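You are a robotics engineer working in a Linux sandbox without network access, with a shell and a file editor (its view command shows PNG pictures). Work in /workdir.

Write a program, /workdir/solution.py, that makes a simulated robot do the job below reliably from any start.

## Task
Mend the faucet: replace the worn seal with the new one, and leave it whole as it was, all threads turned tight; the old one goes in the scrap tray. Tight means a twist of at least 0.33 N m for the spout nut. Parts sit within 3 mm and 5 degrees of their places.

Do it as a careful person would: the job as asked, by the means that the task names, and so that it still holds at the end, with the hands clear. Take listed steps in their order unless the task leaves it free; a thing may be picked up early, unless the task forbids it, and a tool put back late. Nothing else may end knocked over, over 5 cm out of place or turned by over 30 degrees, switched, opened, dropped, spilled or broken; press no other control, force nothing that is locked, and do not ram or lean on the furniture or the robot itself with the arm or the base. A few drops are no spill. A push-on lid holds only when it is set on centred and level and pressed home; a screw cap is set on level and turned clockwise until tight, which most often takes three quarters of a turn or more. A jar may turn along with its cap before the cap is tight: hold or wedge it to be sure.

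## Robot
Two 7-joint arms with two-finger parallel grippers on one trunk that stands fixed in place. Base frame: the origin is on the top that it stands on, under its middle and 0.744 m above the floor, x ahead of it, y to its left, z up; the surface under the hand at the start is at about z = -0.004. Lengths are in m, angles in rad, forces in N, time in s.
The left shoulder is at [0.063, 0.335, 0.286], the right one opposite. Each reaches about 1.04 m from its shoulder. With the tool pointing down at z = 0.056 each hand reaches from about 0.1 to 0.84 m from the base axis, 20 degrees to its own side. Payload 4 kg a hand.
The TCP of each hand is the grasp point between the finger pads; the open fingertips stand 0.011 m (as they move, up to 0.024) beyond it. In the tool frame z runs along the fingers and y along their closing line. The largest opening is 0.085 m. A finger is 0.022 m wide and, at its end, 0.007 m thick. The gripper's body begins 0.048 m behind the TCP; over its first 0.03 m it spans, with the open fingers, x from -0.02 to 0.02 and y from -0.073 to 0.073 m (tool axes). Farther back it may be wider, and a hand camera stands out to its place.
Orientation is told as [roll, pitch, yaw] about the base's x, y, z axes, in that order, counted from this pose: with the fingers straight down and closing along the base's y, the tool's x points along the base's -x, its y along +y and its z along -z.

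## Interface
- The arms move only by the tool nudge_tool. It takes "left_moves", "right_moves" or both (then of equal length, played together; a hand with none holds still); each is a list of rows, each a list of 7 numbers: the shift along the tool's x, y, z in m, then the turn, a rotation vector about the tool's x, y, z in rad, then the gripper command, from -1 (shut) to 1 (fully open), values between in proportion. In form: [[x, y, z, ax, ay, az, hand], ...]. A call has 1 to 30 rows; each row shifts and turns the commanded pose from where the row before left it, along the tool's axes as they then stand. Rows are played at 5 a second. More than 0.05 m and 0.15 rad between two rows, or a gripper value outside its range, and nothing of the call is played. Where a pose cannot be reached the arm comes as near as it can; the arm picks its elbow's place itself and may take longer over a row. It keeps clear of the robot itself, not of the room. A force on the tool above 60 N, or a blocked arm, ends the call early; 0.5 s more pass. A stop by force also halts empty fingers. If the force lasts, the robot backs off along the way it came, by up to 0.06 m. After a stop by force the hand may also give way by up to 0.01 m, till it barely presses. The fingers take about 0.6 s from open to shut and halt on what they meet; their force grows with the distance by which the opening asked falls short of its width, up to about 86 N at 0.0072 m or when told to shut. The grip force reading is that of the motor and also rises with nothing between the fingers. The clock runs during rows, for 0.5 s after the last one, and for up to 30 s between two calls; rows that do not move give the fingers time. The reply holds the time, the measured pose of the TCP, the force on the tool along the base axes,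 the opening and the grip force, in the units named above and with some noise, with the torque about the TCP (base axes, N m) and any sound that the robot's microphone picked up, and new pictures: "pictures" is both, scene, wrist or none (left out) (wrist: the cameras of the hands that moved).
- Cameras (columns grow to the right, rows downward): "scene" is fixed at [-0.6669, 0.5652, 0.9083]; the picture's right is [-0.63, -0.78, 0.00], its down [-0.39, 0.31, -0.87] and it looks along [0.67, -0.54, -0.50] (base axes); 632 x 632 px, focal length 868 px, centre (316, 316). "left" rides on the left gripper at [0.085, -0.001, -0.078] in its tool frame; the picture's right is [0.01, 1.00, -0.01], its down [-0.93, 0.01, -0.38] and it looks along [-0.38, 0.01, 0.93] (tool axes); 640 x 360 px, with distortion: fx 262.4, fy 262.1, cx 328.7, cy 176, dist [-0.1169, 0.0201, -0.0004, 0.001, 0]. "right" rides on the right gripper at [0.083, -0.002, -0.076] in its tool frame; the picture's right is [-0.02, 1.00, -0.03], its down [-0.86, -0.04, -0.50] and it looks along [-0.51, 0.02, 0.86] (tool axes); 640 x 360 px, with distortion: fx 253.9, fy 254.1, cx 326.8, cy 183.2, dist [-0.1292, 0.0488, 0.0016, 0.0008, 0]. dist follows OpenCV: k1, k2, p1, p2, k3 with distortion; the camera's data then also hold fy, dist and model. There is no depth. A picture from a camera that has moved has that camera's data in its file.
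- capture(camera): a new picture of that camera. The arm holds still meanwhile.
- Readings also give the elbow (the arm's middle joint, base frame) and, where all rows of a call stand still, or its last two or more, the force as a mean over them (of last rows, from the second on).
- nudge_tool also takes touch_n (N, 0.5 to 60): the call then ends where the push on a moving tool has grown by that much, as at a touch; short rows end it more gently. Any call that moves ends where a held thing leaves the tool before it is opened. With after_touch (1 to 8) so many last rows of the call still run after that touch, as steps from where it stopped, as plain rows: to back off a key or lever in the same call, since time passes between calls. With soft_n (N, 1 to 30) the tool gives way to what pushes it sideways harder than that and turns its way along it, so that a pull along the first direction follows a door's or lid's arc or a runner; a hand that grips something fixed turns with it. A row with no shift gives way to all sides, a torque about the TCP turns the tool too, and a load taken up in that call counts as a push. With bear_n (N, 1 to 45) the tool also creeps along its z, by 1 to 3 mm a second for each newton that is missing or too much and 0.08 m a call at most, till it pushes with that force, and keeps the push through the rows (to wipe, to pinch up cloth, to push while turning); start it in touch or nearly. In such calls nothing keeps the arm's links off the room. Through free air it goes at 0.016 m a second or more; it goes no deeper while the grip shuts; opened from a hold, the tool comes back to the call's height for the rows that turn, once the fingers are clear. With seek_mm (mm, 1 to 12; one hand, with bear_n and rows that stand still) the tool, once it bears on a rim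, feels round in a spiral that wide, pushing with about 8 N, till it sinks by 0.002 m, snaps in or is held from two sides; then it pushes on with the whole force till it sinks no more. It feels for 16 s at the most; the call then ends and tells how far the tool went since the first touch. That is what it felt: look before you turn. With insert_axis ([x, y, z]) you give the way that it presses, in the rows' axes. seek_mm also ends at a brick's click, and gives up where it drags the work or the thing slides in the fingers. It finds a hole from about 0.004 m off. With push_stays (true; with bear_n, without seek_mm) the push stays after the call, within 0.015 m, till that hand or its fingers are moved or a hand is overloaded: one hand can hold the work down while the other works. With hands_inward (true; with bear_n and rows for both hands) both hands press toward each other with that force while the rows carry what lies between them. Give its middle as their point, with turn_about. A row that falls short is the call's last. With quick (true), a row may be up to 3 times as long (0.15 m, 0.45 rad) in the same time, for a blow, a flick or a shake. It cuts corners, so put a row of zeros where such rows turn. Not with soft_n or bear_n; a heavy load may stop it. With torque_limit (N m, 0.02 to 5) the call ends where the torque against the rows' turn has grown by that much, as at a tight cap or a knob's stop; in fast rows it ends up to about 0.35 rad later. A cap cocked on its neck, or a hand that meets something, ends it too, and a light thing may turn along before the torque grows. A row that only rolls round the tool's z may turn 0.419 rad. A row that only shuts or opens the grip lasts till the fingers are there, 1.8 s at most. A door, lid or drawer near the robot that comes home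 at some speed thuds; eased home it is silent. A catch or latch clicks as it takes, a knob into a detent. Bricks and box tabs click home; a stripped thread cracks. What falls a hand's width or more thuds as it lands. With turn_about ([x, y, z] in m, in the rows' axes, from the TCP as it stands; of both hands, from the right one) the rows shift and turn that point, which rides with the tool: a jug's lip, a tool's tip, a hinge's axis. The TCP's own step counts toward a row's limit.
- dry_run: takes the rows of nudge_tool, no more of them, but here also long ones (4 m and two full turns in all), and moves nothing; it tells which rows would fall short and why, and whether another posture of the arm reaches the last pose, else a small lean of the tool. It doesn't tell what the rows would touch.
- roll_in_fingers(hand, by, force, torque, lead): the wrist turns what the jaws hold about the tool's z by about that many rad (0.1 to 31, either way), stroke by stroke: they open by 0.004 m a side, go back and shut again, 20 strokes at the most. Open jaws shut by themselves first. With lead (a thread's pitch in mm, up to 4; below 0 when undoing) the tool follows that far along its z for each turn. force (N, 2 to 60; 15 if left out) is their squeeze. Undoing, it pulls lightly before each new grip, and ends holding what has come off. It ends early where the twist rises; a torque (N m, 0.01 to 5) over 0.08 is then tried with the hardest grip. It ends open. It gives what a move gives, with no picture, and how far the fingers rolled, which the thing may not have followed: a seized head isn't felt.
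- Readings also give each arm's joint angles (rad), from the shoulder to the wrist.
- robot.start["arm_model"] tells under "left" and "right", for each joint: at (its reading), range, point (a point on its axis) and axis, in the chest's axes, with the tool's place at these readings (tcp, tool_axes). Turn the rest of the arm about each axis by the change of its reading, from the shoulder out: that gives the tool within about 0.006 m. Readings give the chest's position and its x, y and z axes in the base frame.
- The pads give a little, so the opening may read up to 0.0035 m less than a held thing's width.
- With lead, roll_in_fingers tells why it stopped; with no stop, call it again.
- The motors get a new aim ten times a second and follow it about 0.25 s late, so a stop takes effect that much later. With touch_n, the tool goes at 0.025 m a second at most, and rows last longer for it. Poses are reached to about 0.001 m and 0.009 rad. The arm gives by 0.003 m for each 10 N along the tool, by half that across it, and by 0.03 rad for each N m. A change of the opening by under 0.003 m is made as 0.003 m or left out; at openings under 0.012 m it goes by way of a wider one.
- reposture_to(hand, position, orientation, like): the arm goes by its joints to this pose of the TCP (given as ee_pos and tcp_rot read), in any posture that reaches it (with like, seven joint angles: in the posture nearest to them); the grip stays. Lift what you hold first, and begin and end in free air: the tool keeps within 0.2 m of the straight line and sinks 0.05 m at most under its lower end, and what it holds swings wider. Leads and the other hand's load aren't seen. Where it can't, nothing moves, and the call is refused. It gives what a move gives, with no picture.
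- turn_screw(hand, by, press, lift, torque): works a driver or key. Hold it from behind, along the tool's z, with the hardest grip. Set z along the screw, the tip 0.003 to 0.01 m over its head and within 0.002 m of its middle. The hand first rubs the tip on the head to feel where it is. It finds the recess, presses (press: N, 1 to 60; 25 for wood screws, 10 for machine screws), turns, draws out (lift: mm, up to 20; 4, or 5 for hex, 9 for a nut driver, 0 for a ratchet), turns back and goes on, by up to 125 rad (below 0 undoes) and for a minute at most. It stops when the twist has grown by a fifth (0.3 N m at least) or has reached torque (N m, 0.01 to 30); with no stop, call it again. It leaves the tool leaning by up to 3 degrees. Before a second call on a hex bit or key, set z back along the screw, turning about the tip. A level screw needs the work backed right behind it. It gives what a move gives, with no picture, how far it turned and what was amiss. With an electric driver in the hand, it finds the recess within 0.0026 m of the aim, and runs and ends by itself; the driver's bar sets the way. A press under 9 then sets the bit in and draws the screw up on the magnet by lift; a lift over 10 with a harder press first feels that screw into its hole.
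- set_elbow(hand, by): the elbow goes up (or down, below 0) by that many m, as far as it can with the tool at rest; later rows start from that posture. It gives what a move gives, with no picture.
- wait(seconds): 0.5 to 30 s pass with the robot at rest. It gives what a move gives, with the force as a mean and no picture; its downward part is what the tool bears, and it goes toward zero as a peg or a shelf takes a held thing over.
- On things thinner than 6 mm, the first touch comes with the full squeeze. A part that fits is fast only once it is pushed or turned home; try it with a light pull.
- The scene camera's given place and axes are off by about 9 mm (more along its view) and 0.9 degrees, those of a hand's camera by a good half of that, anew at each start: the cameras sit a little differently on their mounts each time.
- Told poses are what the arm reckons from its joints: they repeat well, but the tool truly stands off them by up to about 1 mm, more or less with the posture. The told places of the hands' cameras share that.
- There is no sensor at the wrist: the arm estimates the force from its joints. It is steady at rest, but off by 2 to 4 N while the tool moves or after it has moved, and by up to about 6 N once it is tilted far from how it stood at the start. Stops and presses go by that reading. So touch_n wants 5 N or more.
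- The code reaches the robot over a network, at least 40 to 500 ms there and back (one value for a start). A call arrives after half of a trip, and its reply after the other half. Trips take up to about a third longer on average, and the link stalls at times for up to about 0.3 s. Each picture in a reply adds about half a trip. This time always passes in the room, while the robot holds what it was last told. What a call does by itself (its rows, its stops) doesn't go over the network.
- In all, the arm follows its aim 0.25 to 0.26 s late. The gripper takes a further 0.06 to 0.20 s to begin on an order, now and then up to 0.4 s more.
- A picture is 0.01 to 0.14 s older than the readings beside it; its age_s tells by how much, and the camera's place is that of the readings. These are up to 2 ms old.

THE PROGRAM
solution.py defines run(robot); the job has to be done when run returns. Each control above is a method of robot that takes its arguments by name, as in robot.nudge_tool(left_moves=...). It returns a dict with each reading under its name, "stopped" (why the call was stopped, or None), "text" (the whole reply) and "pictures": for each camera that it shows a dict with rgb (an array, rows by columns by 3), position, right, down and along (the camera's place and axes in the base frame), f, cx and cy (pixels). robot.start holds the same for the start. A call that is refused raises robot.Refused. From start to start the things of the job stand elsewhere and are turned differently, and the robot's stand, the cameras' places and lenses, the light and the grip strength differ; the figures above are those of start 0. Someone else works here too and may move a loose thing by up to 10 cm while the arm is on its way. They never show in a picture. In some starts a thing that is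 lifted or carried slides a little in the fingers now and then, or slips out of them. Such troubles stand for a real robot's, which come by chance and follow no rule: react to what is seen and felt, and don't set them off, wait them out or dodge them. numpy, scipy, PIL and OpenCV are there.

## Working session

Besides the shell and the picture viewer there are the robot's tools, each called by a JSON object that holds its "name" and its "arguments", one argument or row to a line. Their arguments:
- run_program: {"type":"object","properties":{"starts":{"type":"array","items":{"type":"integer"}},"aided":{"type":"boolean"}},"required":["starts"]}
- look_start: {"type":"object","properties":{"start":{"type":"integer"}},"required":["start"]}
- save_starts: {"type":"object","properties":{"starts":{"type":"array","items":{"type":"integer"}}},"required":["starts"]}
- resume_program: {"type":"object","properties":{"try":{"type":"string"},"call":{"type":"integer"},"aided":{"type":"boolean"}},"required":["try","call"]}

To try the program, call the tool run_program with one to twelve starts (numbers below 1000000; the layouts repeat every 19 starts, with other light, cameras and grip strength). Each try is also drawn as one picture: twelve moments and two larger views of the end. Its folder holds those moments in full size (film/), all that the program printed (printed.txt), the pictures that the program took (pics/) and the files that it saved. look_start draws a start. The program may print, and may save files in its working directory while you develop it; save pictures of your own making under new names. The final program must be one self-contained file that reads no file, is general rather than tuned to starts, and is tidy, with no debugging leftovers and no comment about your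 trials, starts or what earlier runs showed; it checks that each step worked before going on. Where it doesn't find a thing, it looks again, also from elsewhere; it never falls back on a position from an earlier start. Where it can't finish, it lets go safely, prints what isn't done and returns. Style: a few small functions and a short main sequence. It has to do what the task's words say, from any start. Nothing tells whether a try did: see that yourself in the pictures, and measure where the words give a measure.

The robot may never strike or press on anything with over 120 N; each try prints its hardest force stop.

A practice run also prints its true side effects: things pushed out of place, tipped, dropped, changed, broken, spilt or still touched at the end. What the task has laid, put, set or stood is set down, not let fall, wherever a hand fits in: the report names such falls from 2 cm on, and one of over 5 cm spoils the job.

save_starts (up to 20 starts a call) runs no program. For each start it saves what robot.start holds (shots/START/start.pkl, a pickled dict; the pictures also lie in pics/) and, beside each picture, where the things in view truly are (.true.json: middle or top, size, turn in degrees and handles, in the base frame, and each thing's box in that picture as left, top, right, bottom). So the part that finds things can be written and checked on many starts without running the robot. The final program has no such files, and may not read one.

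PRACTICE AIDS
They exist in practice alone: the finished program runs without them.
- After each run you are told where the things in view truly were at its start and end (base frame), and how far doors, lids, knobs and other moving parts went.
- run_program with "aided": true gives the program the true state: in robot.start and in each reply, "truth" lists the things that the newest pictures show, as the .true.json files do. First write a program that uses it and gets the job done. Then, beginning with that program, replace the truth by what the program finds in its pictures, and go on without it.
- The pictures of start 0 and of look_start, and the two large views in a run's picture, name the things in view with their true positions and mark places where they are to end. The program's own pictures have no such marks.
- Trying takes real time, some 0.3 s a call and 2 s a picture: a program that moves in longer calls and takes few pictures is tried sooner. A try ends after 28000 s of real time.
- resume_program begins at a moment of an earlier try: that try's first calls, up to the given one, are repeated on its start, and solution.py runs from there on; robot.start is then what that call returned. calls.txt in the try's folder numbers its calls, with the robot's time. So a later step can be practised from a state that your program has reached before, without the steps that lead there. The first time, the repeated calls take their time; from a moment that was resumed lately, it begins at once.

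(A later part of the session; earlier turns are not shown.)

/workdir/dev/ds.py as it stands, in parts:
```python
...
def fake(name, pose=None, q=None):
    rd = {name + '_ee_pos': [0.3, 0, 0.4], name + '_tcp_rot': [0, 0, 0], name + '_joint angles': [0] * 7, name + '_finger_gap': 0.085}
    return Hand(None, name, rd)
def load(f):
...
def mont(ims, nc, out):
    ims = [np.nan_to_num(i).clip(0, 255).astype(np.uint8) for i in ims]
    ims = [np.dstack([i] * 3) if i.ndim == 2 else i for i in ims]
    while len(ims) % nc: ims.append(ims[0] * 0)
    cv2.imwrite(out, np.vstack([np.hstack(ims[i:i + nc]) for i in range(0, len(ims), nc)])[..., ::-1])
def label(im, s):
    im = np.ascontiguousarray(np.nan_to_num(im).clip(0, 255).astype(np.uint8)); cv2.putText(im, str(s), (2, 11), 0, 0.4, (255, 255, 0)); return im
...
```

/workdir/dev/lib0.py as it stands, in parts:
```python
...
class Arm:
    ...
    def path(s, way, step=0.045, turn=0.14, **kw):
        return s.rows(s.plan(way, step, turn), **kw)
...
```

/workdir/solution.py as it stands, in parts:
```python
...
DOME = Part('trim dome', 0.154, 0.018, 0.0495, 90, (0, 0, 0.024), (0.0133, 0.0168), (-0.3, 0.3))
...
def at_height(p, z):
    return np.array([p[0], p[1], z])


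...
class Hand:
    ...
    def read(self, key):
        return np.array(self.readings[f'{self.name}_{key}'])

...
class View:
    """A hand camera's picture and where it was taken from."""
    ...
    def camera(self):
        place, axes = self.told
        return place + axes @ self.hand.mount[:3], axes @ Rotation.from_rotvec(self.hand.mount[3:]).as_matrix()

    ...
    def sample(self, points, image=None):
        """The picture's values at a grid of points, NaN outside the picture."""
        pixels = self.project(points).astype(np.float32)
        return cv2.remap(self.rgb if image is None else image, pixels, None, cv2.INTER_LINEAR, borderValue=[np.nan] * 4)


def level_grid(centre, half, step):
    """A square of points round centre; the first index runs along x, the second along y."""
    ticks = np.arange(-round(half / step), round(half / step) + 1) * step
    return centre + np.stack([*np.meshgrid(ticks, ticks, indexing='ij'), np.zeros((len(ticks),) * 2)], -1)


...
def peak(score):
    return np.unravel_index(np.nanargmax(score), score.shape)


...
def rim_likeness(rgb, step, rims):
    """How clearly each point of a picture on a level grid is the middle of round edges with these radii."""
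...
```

{"name": "run_program", "arguments": {
  "starts": [1036,1037,1038,1039,1040,1041,1042,1043,1044,1045,1046,1047]
}}

```text
start 1036: the program ran to its end; ended at 1184 s after 470 calls; force stops 0; side effects: none; picture: runs/060_start1036/film.png
truly, at the start (base frame, m): new seal middle [0.227, -0.056, 0.003], turned 86.0 degrees; spout middle [0.594, -0.11, 0.106], turned -25.0 degrees; slip ring middle [0.53, -0.08, 0.126], turned 170.0 degrees; spout nut middle [0.53, -0.08, 0.137], turned 170.0 degrees; trim dome middle [0.53, -0.08, 0.154], turned 170.0 degrees; faucet lever middle [0.525, -0.112, 0.184], turned 170.0 degrees; worn seal middle [0.53, -0.08, 0.065], turned 170.0 degrees; scrap tray top [0.376, 0.137, 0.002], turned -23.0 degrees; scrap tray middle [0.376, 0.137, 0.01], turned -23.0 degrees; leaflet middle [0.47, -0.308, 0.131], turned 169.0 degrees
truly, at the end (base frame, m): new seal middle [0.53, -0.081, 0.065], turned 148.0 degrees; spout middle [0.594, -0.109, 0.106], turned -25.0 degrees; slip ring middle [0.53, -0.08, 0.126], turned 171.0 degrees; spout nut middle [0.53, -0.08, 0.137], turned 34.0 degrees; trim dome middle [0.53, -0.08, 0.154], turned -168.0 degrees; faucet lever middle [0.525, -0.112, 0.184], turned 170.0 degrees; worn seal middle [0.375, 0.143, 0.007], turned 15.0 degrees; scrap tray top [0.376, 0.137, 0.002], turned -23.0 degrees; leaflet middle [0.47, -0.308, 0.131], turned 169.0 degrees

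start 1037: the program ran to its end; ended at 1172 s after 446 calls; force stops 0; side effects: none; picture: runs/060_start1037/film.png
truly, at the start (base frame, m): new seal middle [0.063, -0.19, -0.004], turned -7.0 degrees; spout middle [0.381, 0.225, 0.1], turned 72.0 degrees; slip ring middle [0.359, 0.158, 0.12], turned -93.0 degrees; spout nut middle [0.359, 0.158, 0.131], turned -93.0 degrees; trim dome middle [0.359, 0.158, 0.148], turned -93.0 degrees; faucet lever middle [0.391, 0.157, 0.178], turned -93.0 degrees; worn seal middle [0.359, 0.158, 0.058], turned -93.0 degrees; scrap tray top [0.429, -0.049, -0.004], turned -93.0 degrees; scrap tray middle [0.429, -0.049, 0.005], turned -93.0 degrees; leaflet middle [0.584, -0.017, 0.118], turned -93.0 degrees; jar of oregano middle [0.415, -0.337, 0.04], turned -11.0 degrees
truly, at the end (base frame, m): new seal middle [0.36, 0.159, 0.058], turned 132.0 degrees; spout middle [0.38, 0.225, 0.1], turned 72.0 degrees; slip ring middle [0.358, 0.158, 0.12], turned -79.0 degrees; spout nut middle [0.359, 0.158, 0.131], turned 58.0 degrees; trim dome middle [0.359, 0.158, 0.148], turned -94.0 degrees; faucet lever middle [0.391, 0.156, 0.178], turned -94.0 degrees; worn seal middle [0.43, -0.049, 0.001], turned -112.0 degrees; scrap tray top [0.429, -0.049, -0.004], turned -93.0 degrees; jar of oregano middle [0.415, -0.337, 0.04], turned -11.0 degrees

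start 1038: the program ran to its end; ended at 1111 s after 431 calls; force stops 0; side effects: none; picture: runs/060_start1038/film.png
truly, at the start (base frame, m): new seal middle [0.232, -0.209, -0.003], turned -138.0 degrees; spout middle [0.282, 0.29, 0.098], turned 89.0 degrees; slip ring middle [0.28, 0.221, 0.118], turned -76.0 degrees; spout nut middle [0.28, 0.221, 0.128], turned -76.0 degrees; trim dome middle [0.28, 0.221, 0.145], turned -76.0 degrees; faucet lever middle [0.31, 0.228, 0.175], turned -76.0 degrees; worn seal middle [0.28, 0.221, 0.057], turned -76.0 degrees; scrap tray top [0.418, 0.056, -0.004], turned -85.0 degrees; box of fig bars middle [0.38, 0.495, 0.087], turned 51.0 degrees; leaflet middle [0.613, 0.068, 0.133], turned -74.0 degrees; scrap tray middle [0.418, 0.056, 0.005], turned -85.0 degrees
truly, at the end (base frame, m): new seal middle [0.28, 0.221, 0.057], turned 164.0 degrees; spout middle [0.282, 0.289, 0.098], turned 88.0 degrees; slip ring middle [0.28, 0.22, 0.118], turned -78.0 degrees; spout nut middle [0.28, 0.221, 0.128], turned 148.0 degrees; trim dome middle [0.28, 0.221, 0.145], turned -76.0 degrees; faucet lever middle [0.311, 0.228, 0.175], turned -77.0 degrees; worn seal middle [0.419, 0.055, 0.001], turned 128.0 degrees; scrap tray top [0.418, 0.056, -0.004], turned -85.0 degrees; box of fig bars middle [0.38, 0.495, 0.087], turned 51.0 degrees

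start 1039: the program ran to its end; ended at 1140 s after 452 calls; force stops 0; side effects: none; picture: runs/060_start1039/film.png
truly, at the start (base frame, m): new seal middle [0.139, -0.003, 0.001], turned -52.0 degrees; spout middle [0.343, 0.178, 0.105], turned 61.0 degrees; slip ring middle [0.308, 0.116, 0.126], turned -104.0 degrees; spout nut middle [0.308, 0.117, 0.137], turned -104.0 degrees; trim dome middle [0.308, 0.117, 0.154], turned -104.0 degrees; faucet lever middle [0.339, 0.108, 0.184], turned -104.0 degrees; worn seal middle [0.308, 0.117, 0.063], turned -104.0 degrees; scrap tray top [0.325, -0.131, 0.001], turned -108.0 degrees; leaflet middle [0.48, -0.188, 0.132], turned -105.0 degrees; scrap tray middle [0.325, -0.131, 0.01], turned -108.0 degrees
truly, at the end (base frame, m): new seal middle [0.308, 0.117, 0.063], turned 59.0 degrees; spout middle [0.343, 0.178, 0.106], turned 60.0 degrees; slip ring middle [0.308, 0.116, 0.126], turned -108.0 degrees; spout nut middle [0.308, 0.117, 0.137], turned -22.0 degrees; trim dome middle [0.308, 0.117, 0.154], turned -105.0 degrees; faucet lever middle [0.339, 0.109, 0.184], turned -104.0 degrees; worn seal middle [0.329, -0.131, 0.006], turned -142.0 degrees; scrap tray top [0.325, -0.131, 0.001], turned -108.0 degrees; yellow triangle tile middle [0.35, 0.477, 0.003], turned 93.0 degrees

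start 1040: the program ran to its end; ended at 1039 s after 438 calls; force stops 0; side effects: none; picture: runs/060_start1040/film.png
truly, at the start (base frame, m): new seal middle [0.34, -0.105, 0.002], turned 166.0 degrees; spout middle [0.311, 0.21, 0.111], turned 70.0 degrees; slip ring middle [0.285, 0.14, 0.132], turned -95.0 degrees; spout nut middle [0.285, 0.14, 0.144], turned -95.0 degrees; trim dome middle [0.285, 0.14, 0.162], turned -95.0 degrees; faucet lever middle [0.318, 0.137, 0.193], turned -95.0 degrees; worn seal middle [0.285, 0.14, 0.067], turned -95.0 degrees; scrap tray top [0.12, 0.103, 0.001], turned -17.0 degrees; leaflet middle [0.535, -0.113, 0.122], turned -91.0 degrees; jar of oregano middle [0.482, 0.174, 0.045], turned 133.0 degrees; book orchard letters middle [0.623, 0.293, 0.107], turned 144.0 degrees
truly, at the end (base frame, m): new seal middle [0.285, 0.14, 0.067], turned -66.0 degrees; spout middle [0.311, 0.209, 0.111], turned 69.0 degrees; slip ring middle [0.284, 0.139, 0.132], turned -96.0 degrees; spout nut middle [0.285, 0.14, 0.144], turned 0.0 degrees; trim dome middle [0.285, 0.14, 0.162], turned -95.0 degrees; faucet lever middle [0.318, 0.136, 0.193], turned -96.0 degrees; worn seal middle [0.118, 0.106, 0.006], turned -73.0 degrees; scrap tray top [0.12, 0.103, 0.001], turned -17.0 degrees

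start 1041: the program ran to its end; ended at 1163 s after 466 calls; force stops 0; side effects: none; picture: runs/060_start1041/film.png
truly, at the start (base frame, m): new seal middle [0.185, -0.253, 0.002], turned 132.0 degrees; spout middle [0.325, -0.075, 0.11], turned 75.0 degrees; slip ring middle [0.307, -0.147, 0.131], turned -90.0 degrees; spout nut middle [0.307, -0.147, 0.143], turned -90.0 degrees; trim dome middle [0.307, -0.147, 0.161], turned -90.0 degrees; faucet lever middle [0.34, -0.147, 0.192], turned -90.0 degrees; worn seal middle [0.307, -0.147, 0.066], turned -90.0 degrees; scrap tray top [0.375, -0.365, 0.001], turned -82.0 degrees
truly, at the end (base frame, m): new seal middle [0.307, -0.148, 0.066], turned -96.0 degrees; spout middle [0.324, -0.075, 0.11], turned 75.0 degrees; slip ring middle [0.306, -0.148, 0.131], turned -79.0 degrees; spout nut middle [0.307, -0.147, 0.143], turned 130.0 degrees; trim dome middle [0.307, -0.147, 0.161], turned -125.0 degrees; faucet lever middle [0.34, -0.146, 0.192], turned -89.0 degrees; worn seal middle [0.38, -0.362, 0.006], turned 38.0 degrees; scrap tray top [0.375, -0.365, 0.001], turned -82.0 degrees; red square tile middle [0.411, 0.453, 0.003], turned -110.0 degrees

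start 1042: the program ran to its end; ended at 1124 s after 448 calls; force stops 0; side effects: none; picture: runs/060_start1042/film.png
truly, at the start (base frame, m): new seal middle [0.683, 0.169, 0.005], turned 17.0 degrees; spout middle [0.588, -0.082, 0.112], turned -19.0 degrees; slip ring middle [0.519, -0.059, 0.133], turned 176.0 degrees; spout nut middle [0.519, -0.059, 0.144], turned 176.0 degrees; trim dome middle [0.519, -0.059, 0.161], turned 176.0 degrees; faucet lever middle [0.517, -0.092, 0.193], turned 176.0 degrees; worn seal middle [0.519, -0.059, 0.068], turned 176.0 degrees; scrap tray top [0.301, -0.136, 0.004], turned 173.0 degrees; laundry detergent middle [0.368, 0.079, 0.143], turned -55.0 degrees; leaflet middle [0.403, -0.334, 0.125], turned 173.0 degrees; scrap tray middle [0.301, -0.136, 0.013], turned 173.0 degrees
truly, at the end (base frame, m): new seal middle [0.52, -0.059, 0.068], turned -142.0 degrees; spout middle [0.588, -0.081, 0.112], turned -18.0 degrees; slip ring middle [0.519, -0.058, 0.133], turned 173.0 degrees; spout nut middle [0.519, -0.059, 0.144], turned 64.0 degrees; trim dome middle [0.519, -0.059, 0.161], turned 176.0 degrees; faucet lever middle [0.517, -0.092, 0.193], turned 176.0 degrees; worn seal middle [0.301, -0.141, 0.009], turned -158.0 degrees; scrap tray top [0.301, -0.136, 0.004], turned 173.0 degrees; leaflet middle [0.403, -0.334, 0.125], turned 173.0 degrees

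start 1043: the program ran to its end; ended at 1039 s after 446 calls; force stops 0; side effects: none; picture: runs/060_start1043/film.png
truly, at the start (base frame, m): new seal middle [0.142, 0.001, -0.003], turned 43.0 degrees; spout middle [0.35, 0.198, 0.098], turned 73.0 degrees; slip ring middle [0.329, 0.133, 0.119], turned -92.0 degrees; spout nut middle [0.329, 0.132, 0.13], turned 85.0 degrees; trim dome middle [0.329, 0.132, 0.146], turned -92.0 degrees; faucet lever middle [0.361, 0.131, 0.175], turned -92.0 degrees; worn seal middle [0.329, 0.132, 0.058], turned -92.0 degrees; scrap tray top [0.397, -0.105, -0.003], turned -83.0 degrees; leaflet middle [0.589, -0.105, 0.134], turned -90.0 degrees; scrap tray middle [0.397, -0.105, 0.006], turned -83.0 degrees
truly, at the end (base frame, m): new seal middle [0.33, 0.132, 0.058], turned -95.0 degrees; spout middle [0.35, 0.198, 0.099], turned 72.0 degrees; slip ring middle [0.329, 0.132, 0.118], turned -94.0 degrees; spout nut middle [0.329, 0.132, 0.129], turned -9.0 degrees; trim dome middle [0.329, 0.132, 0.146], turned -126.0 degrees; faucet lever middle [0.361, 0.131, 0.175], turned -92.0 degrees; worn seal middle [0.396, -0.106, 0.002], turned -107.0 degrees; scrap tray top [0.397, -0.105, -0.003], turned -83.0 degrees

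start 1044: the program ran to its end; ended at 1173 s after 500 calls; force stops 0; side effects: none; picture: runs/060_start1044/film.png
truly, at the start (base frame, m): new seal middle [0.187, 0.139, -0.003], turned -95.0 degrees; spout middle [0.309, 0.07, 0.097], turned 60.0 degrees; slip ring middle [0.275, 0.01, 0.119], turned -105.0 degrees; spout nut middle [0.275, 0.01, 0.13], turned -142.0 degrees; trim dome middle [0.275, 0.01, 0.145], turned -105.0 degrees; faucet lever middle [0.305, 0.002, 0.175], turned -105.0 degrees; worn seal middle [0.275, 0.01, 0.057], turned -105.0 degrees; scrap tray top [0.226, -0.131, -0.004], turned 74.0 degrees; leaflet middle [0.447, -0.148, 0.118], turned -102.0 degrees; chickpea jar middle [0.683, 0.195, 0.068], turned -158.0 degrees; yellow triangle tile middle [0.311, 0.32, -0.002], turned 112.0 degrees; scrap tray middle [0.226, -0.131, 0.005], turned 74.0 degrees; white diamond tile middle [0.472, 0.428, -0.002], turned -103.0 degrees; white diamond tile middle [0.406, 0.446, -0.002], turned -110.0 degrees
truly, at the end (base frame, m): new seal middle [0.275, 0.009, 0.057], turned -135.0 degrees; spout middle [0.308, 0.069, 0.098], turned 60.0 degrees; slip ring middle [0.274, 0.009, 0.118], turned -114.0 degrees; spout nut middle [0.275, 0.01, 0.129], turned -155.0 degrees; trim dome middle [0.275, 0.01, 0.145], turned -114.0 degrees; faucet lever middle [0.305, 0.002, 0.175], turned -104.0 degrees; worn seal middle [0.223, -0.128, 0.001], turned 61.0 degrees; scrap tray top [0.226, -0.131, -0.004], turned 74.0 degrees; can of peach halves middle [0.397, -0.493, 0.047], turned -63.0 degrees

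start 1045: the program ran to its end; ended at 1067 s after 427 calls; force stops 0; side effects: none; picture: runs/060_start1045/film.png
truly, at the start (base frame, m): new seal middle [0.112, -0.19, 0.001], turned 76.0 degrees; spout middle [0.378, 0.083, 0.109], turned 85.0 degrees; slip ring middle [0.371, 0.01, 0.13], turned -80.0 degrees; spout nut middle [0.371, 0.01, 0.142], turned -80.0 degrees; trim dome middle [0.371, 0.01, 0.159], turned -80.0 degrees; faucet lever middle [0.404, 0.016, 0.191], turned -80.0 degrees; worn seal middle [0.371, 0.01, 0.065], turned -80.0 degrees; scrap tray top [0.465, -0.177, -0.001], turned -86.0 degrees; leaflet middle [0.67, -0.024, 0.135], turned -77.0 degrees; scrap tray middle [0.465, -0.177, 0.008], turned -86.0 degrees
truly, at the end (base frame, m): new seal middle [0.371, 0.01, 0.065], turned 167.0 degrees; spout middle [0.379, 0.083, 0.109], turned 83.0 degrees; slip ring middle [0.37, 0.009, 0.13], turned -79.0 degrees; spout nut middle [0.371, 0.01, 0.142], turned 143.0 degrees; trim dome middle [0.371, 0.01, 0.159], turned -86.0 degrees; faucet lever middle [0.404, 0.015, 0.191], turned -82.0 degrees; worn seal middle [0.462, -0.172, 0.004], turned 90.0 degrees; scrap tray top [0.465, -0.176, -0.001], turned -86.0 degrees; book winter cooking middle [0.632, -0.457, 0.096], turned -100.0 degrees; white diamond tile middle [0.368, 0.465, 0.002], turned -70.0 degrees

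start 1046: the program ran to its end; ended at 1154 s after 472 calls; force stops 0; side effects: none; picture: runs/060_start1046/film.png
truly, at the start (base frame, m): new seal middle [0.441, 0.056, 0.001], turned -137.0 degrees; spout middle [0.374, 0.148, 0.102], turned 33.0 degrees; slip ring middle [0.316, 0.11, 0.124], turned -131.0 degrees; spout nut middle [0.315, 0.11, 0.136], turned -57.0 degrees; trim dome middle [0.315, 0.11, 0.151], turned -132.0 degrees; faucet lever middle [0.339, 0.088, 0.181], turned -132.0 degrees; worn seal middle [0.315, 0.11, 0.062], turned -132.0 degrees; scrap tray top [0.241, -0.111, 0.0], turned -146.0 degrees; leaflet middle [0.49, -0.11, 0.135], turned -131.0 degrees; scrap tray middle [0.241, -0.111, 0.009], turned -146.0 degrees
truly, at the end (base frame, m): new seal middle [0.316, 0.11, 0.062], turned -167.0 degrees; spout middle [0.374, 0.147, 0.104], turned 32.0 degrees; slip ring middle [0.315, 0.11, 0.124], turned -140.0 degrees; spout nut middle [0.315, 0.11, 0.135], turned -176.0 degrees; trim dome middle [0.315, 0.11, 0.151], turned -141.0 degrees; faucet lever middle [0.339, 0.088, 0.181], turned -132.0 degrees; worn seal middle [0.243, -0.114, 0.005], turned 131.0 degrees; scrap tray top [0.241, -0.112, 0.0], turned -146.0 degrees

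start 1047: the program ran to its end; ended at 1097 s after 403 calls; force stops 0; side effects: none; picture: runs/060_start1047/film.png
truly, at the start (base frame, m): new seal middle [0.514, -0.367, 0.0], turned 151.0 degrees; spout middle [0.325, 0.054, 0.107], turned 70.0 degrees; slip ring middle [0.3, -0.014, 0.127], turned -95.0 degrees; spout nut middle [0.3, -0.014, 0.139], turned -95.0 degrees; trim dome middle [0.3, -0.014, 0.156], turned -95.0 degrees; faucet lever middle [0.333, -0.017, 0.187], turned -95.0 degrees; worn seal middle [0.3, -0.014, 0.064], turned -95.0 degrees; scrap tray top [0.129, -0.191, 0.0], turned -86.0 degrees; leaflet middle [0.52, -0.089, 0.13], turned -93.0 degrees
truly, at the end (base frame, m): new seal middle [0.3, -0.013, 0.064], turned 66.0 degrees; spout middle [0.326, 0.054, 0.107], turned 69.0 degrees; slip ring middle [0.3, -0.015, 0.127], turned -96.0 degrees; spout nut middle [0.3, -0.014, 0.139], turned -165.0 degrees; trim dome middle [0.3, -0.014, 0.156], turned -96.0 degrees; faucet lever middle [0.333, -0.016, 0.187], turned -94.0 degrees; worn seal middle [0.127, -0.193, 0.005], turned 165.0 degrees; scrap tray top [0.129, -0.191, 0.0], turned -86.0 degrees
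```

```bash
cd /workdir; cmp solution.py old/solution_060.py && echo same; ls runs/060_start1036; wc -c runs/060_*/printed.txt; head -c 900 runs/060_start1036/calls.txt; echo; sed -n 330,334p runs/060_start1036/calls.txt | cut -c1-400
```

```text
same
calls.txt
film
film.png
pics
printed.txt
solution.py
0 runs/060_start1036/printed.txt
0 runs/060_start1037/printed.txt
0 runs/060_start1038/printed.txt
0 runs/060_start1039/printed.txt
0 runs/060_start1040/printed.txt
0 runs/060_start1041/printed.txt
0 runs/060_start1042/printed.txt
0 runs/060_start1043/printed.txt
0 runs/060_start1044/printed.txt
0 runs/060_start1045/printed.txt
0 runs/060_start1046/printed.txt
0 runs/060_start1047/printed.txt
0 total
1 1.8 s nudge_tool
2 3.2 s nudge_tool
3 14.9 s reposture_to
4 15.0 s capture
5 17.2 s nudge_tool
6 18.6 s nudge_tool
7 30.4 s reposture_to
8 30.4 s capture
9 33.4 s nudge_tool
10 33.5 s capture
11 36.3 s nudge_tool
12 36.3 s capture
13 39.5 s nudge_tool
14 42.3 s nudge_tool
15 42.3 s capture
16 45.1 s nudge_tool
17 45.2 s capture
18 48.2 s nudge_tool
19 53.7 s nudge_tool
20 53.8 s capture
21 57.2 s nudge_tool
22 57.3 s capture
23 60.1 s nudge_tool
24 60.1 s capture
25 62.4 s nudge_tool
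26 62.4 s capture
27 65.2 s nudge_tool
28 65.3 s capture
29 68.1 s nudge_tool
30 68.2 s capture
31 74.8 s nudge_tool
32 77.5 s nudge_tool
33 82.5 s nudge_tool
34 82.6 s capture
35 85.4 s nudge_tool
36 85.6 s capture
37 88.4 s nudge_tool
38 88.5 s capture
39 90.7 s nudge_tool
40 90.8 s capture
41 93.6 s nudge_tool
42 93.6 s capture
43 96.5 s nudge_tool
44 96.5 s capture
45 103.9 s nudge_tool
46 106.0 s nudg
330 893.1 s nudge_tool
331 894.6 s nudge_tool
332 895.5 s nudge_tool
333 900.1 s nudge_tool
334 901.5 s nudge_tool
```

View /workdir/runs/060_start1044/film.png

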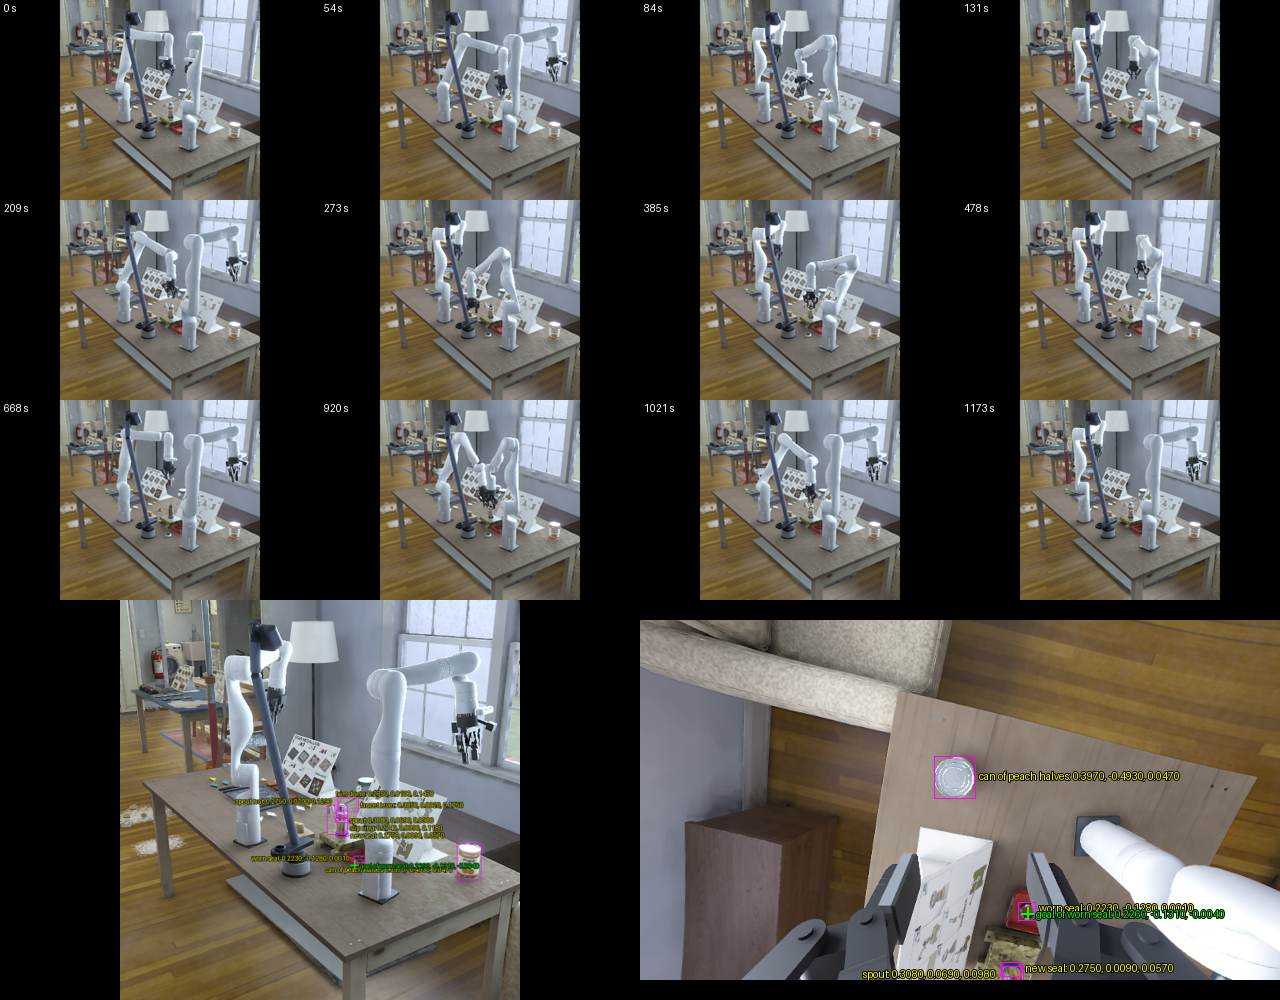

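```bash
cd /workdir && cat runs/060_*/calls.txt | cut -d' ' -f4- | sort | uniq -c; python3 - <<'E'
import glob,json,os
for r in sorted(glob.glob('runs/060_*')):
    o=[]
    for f in sorted(glob.glob(r+'/pics/*t.json')):
        n=int(os.path.basename(f)[:3]); d=json.load(open(f))
        if n>80: o.append(f"{n}{os.path.basename(f)[4]}{'^' if d['position'][2]>0.43 else ''}")
    print(r[-4:],len(o),*o)
E
python3 - <<'E'
import glob,cv2,numpy as np
ims=[]
for r in sorted(glob.glob('/workdir/runs/060_*')):
    im=cv2.imread(sorted(glob.glob(r+'/pics/*t.png'))[-4]); im=cv2.resize(im[:,110:530],(385,330)); cv2.putText(im,r[-4:],(4,20),0,0.7,(0,255,255),2); ims.append(im)
cv2.imwrite('/workdir/v/end060.png',np.vstack([np.hstack(ims[i:i+4]) for i in (0,4,8)]))
E
```

```text
    491 capture
   4882 nudge_tool
     26 reposture_to
1036 26 251l 256l 260l 282r 284r 286r 289r 291r 293r 295r 298r 309l 326l 444r 454r^ 456r^ 459r^ 461r^ 465r 487r 509r 511r 513r 515r 517r 519r
1037 17 243r 250r 254r 278l 280l 282l 285l 296r 313r 441l 464l 484l 486l 488l 490l 493l 495l
1038 17 244r 249r 254r 276l 278l 280l 283l 294r 313r 427l 450l 469l 471l 473l 475l 478l 480l
1039 17 236r 241r 246r 279l 281l 283l 286l 298r 315r 450l 473l 492l 494l 496l 498l 500l 502l
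1040 17 233r 238r 244r 266l 268l 270l 274l 285r 303r 435l 457l 476l 478l 480l 482l 484l 486l
1041 23 120l 260r 266r 270r 294l 296l 298l 301l 313r 330r 440r 452l^ 454l^ 457l^ 459l^ 465r 486r 506r 508r 510r 512r 514r 516r
1042 17 250l 255l 260l 283r 285r 287r 290r 302l 320l 441r 467r 488r 490r 492r 494r 496r 498r
1043 17 229r 234r 240r 264l 266l 268l 271l 282r 301r 444l 465l 484l 486l 488l 490l 492l 494l
1044 24 121r 252r 258r 262r 286l 288l 290l 293l 305r 322r 463l 485l 504l 506l 508l 510l 512l 514l 539l 541l 543l 545l 547l 549l
1045 17 245r 251r 255r 279l 281l 283l 286l 298r 316r 423l 446l 465l 467l 469l 472l 474l 476l
1046 18 122r 254r 260r 264r 292l 294l 296l 299l 311r 328r 472l 493l 512l 514l 516l 518l 520l 522l
1047 17 231r 236r 242r 268l 270l 272l 275l 287r 304r 400r 422r 441r 443r 445r 447r 449r 451r
```

View /workdir/v/end060.png

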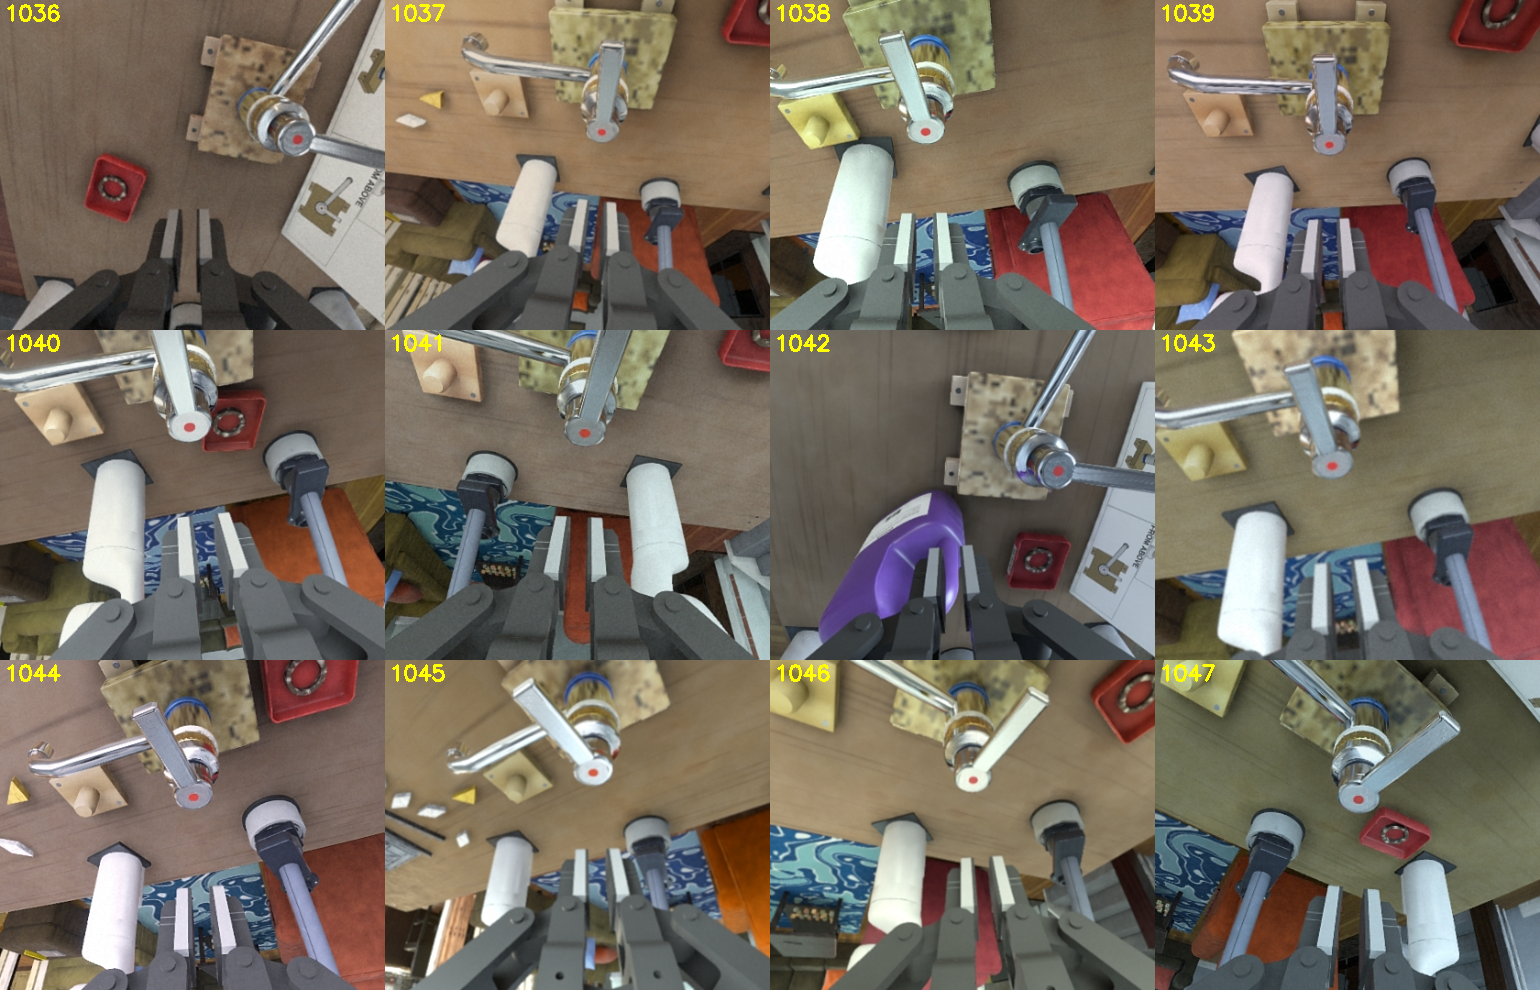

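```bash
cd /workdir && sed -n 444,454p runs/060_start1036/calls.txt | tr '\n' ';'; echo; sed -n 440,452p runs/060_start1041/calls.txt | tr '\n' ';'; echo; python3 - <<'E'
exec(open('/workdir/dev/eds.py').read())
ims=[]
for run,ks,z in (('060_start1036',('444_right','465_right'),-.002),('060_start1041',('440_right','465_right'),-.003)):
    h=fake('right')
    for k in ks:
        f=f'/workdir/runs/{run}/pics/{k}.png'; d=json.load(open(f[:-3]+'json')); d['rgb']=np.array(Image.open(f).convert('RGB')); v=View(h,d)
        g=level_grid(at_height(v.camera()[0],z+0.018),0.14,0.0005); s=rim_likeness(v.sample(g),0.0005,0.98*np.array(DOME.rims))
        print(run,k,g[peak(s)],s.max().round(2)); ims.append(label(d['rgb'],run[-4:]+' '+k))
mont(ims,2,'/workdir/v/a.png')
E
echo; grep -nE "open\(|pickle|truth|aided|imwrite|imread|sleep|print\(" solution.py; grep -niE "#.*(start|trial|run |debug|todo)" solution.py; cmp solution.py runs/060_start1047/solution.py && echo "solution.py is the tested file"
```

```text
444 1132.9 s nudge_tool;445 1134.1 s nudge_tool;446 1135.2 s nudge_tool;447 1137.8 s nudge_tool;448 1139.4 s nudge_tool;449 1140.8 s nudge_tool;450 1142.3 s nudge_tool;451 1143.1 s nudge_tool;452 1149.7 s nudge_tool;453 1151.6 s nudge_tool;454 1152.4 s nudge_tool;
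440 1100.8 s nudge_tool;441 1102.0 s nudge_tool;442 1108.6 s nudge_tool;443 1112.8 s nudge_tool;444 1113.9 s nudge_tool;445 1116.6 s nudge_tool;446 1118.0 s nudge_tool;447 1119.2 s nudge_tool;448 1120.8 s nudge_tool;449 1121.5 s nudge_tool;450 1127.5 s nudge_tool;451 1128.8 s nudge_tool;452 1135.5 s nudge_tool;
060_start1036 444_right [0.231 0.11  0.016] 0.62
060_start1036 465_right [0.238 0.206 0.016] 0.54
060_start1041 440_right [0.354 0.126 0.015] 0.56
060_start1041 465_right [0.262 0.131 0.015] 0.59

1514:        print(f'The faucet is not mended: {trouble}. Parts that are off it: {", ".join(site.places) or "none"}.')
solution.py is the tested file
```

View /workdir/v/a.png

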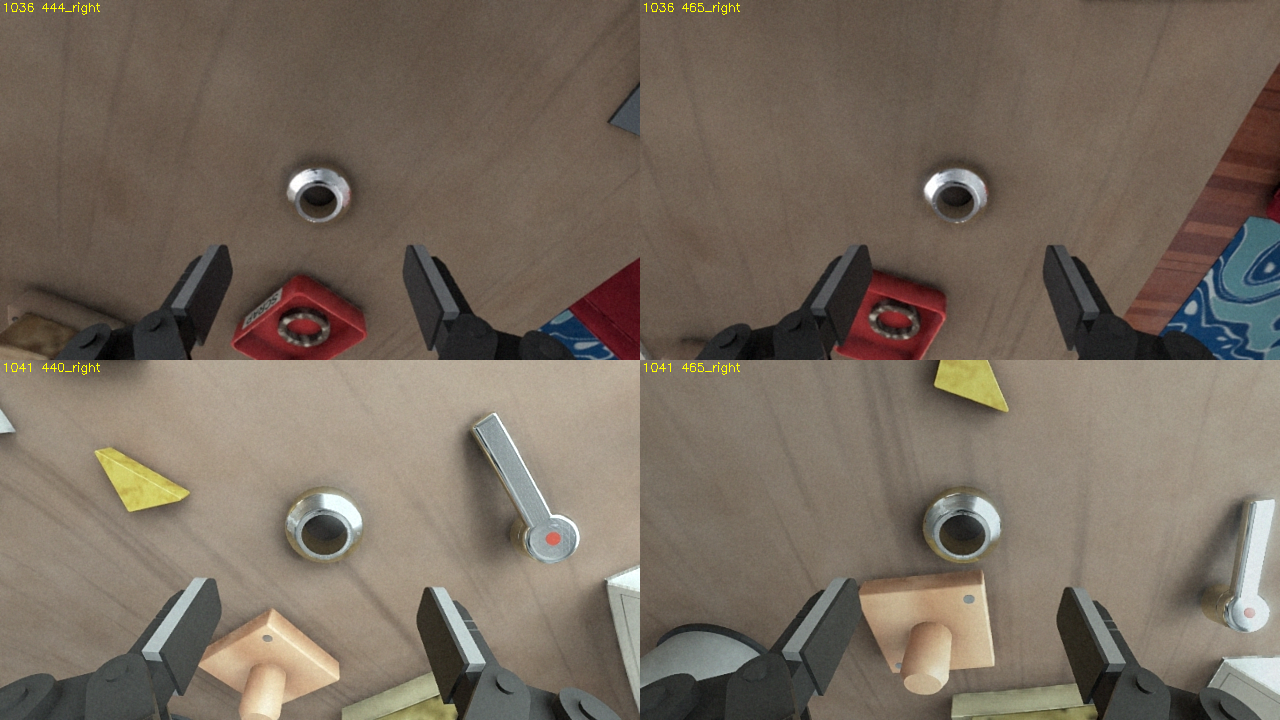

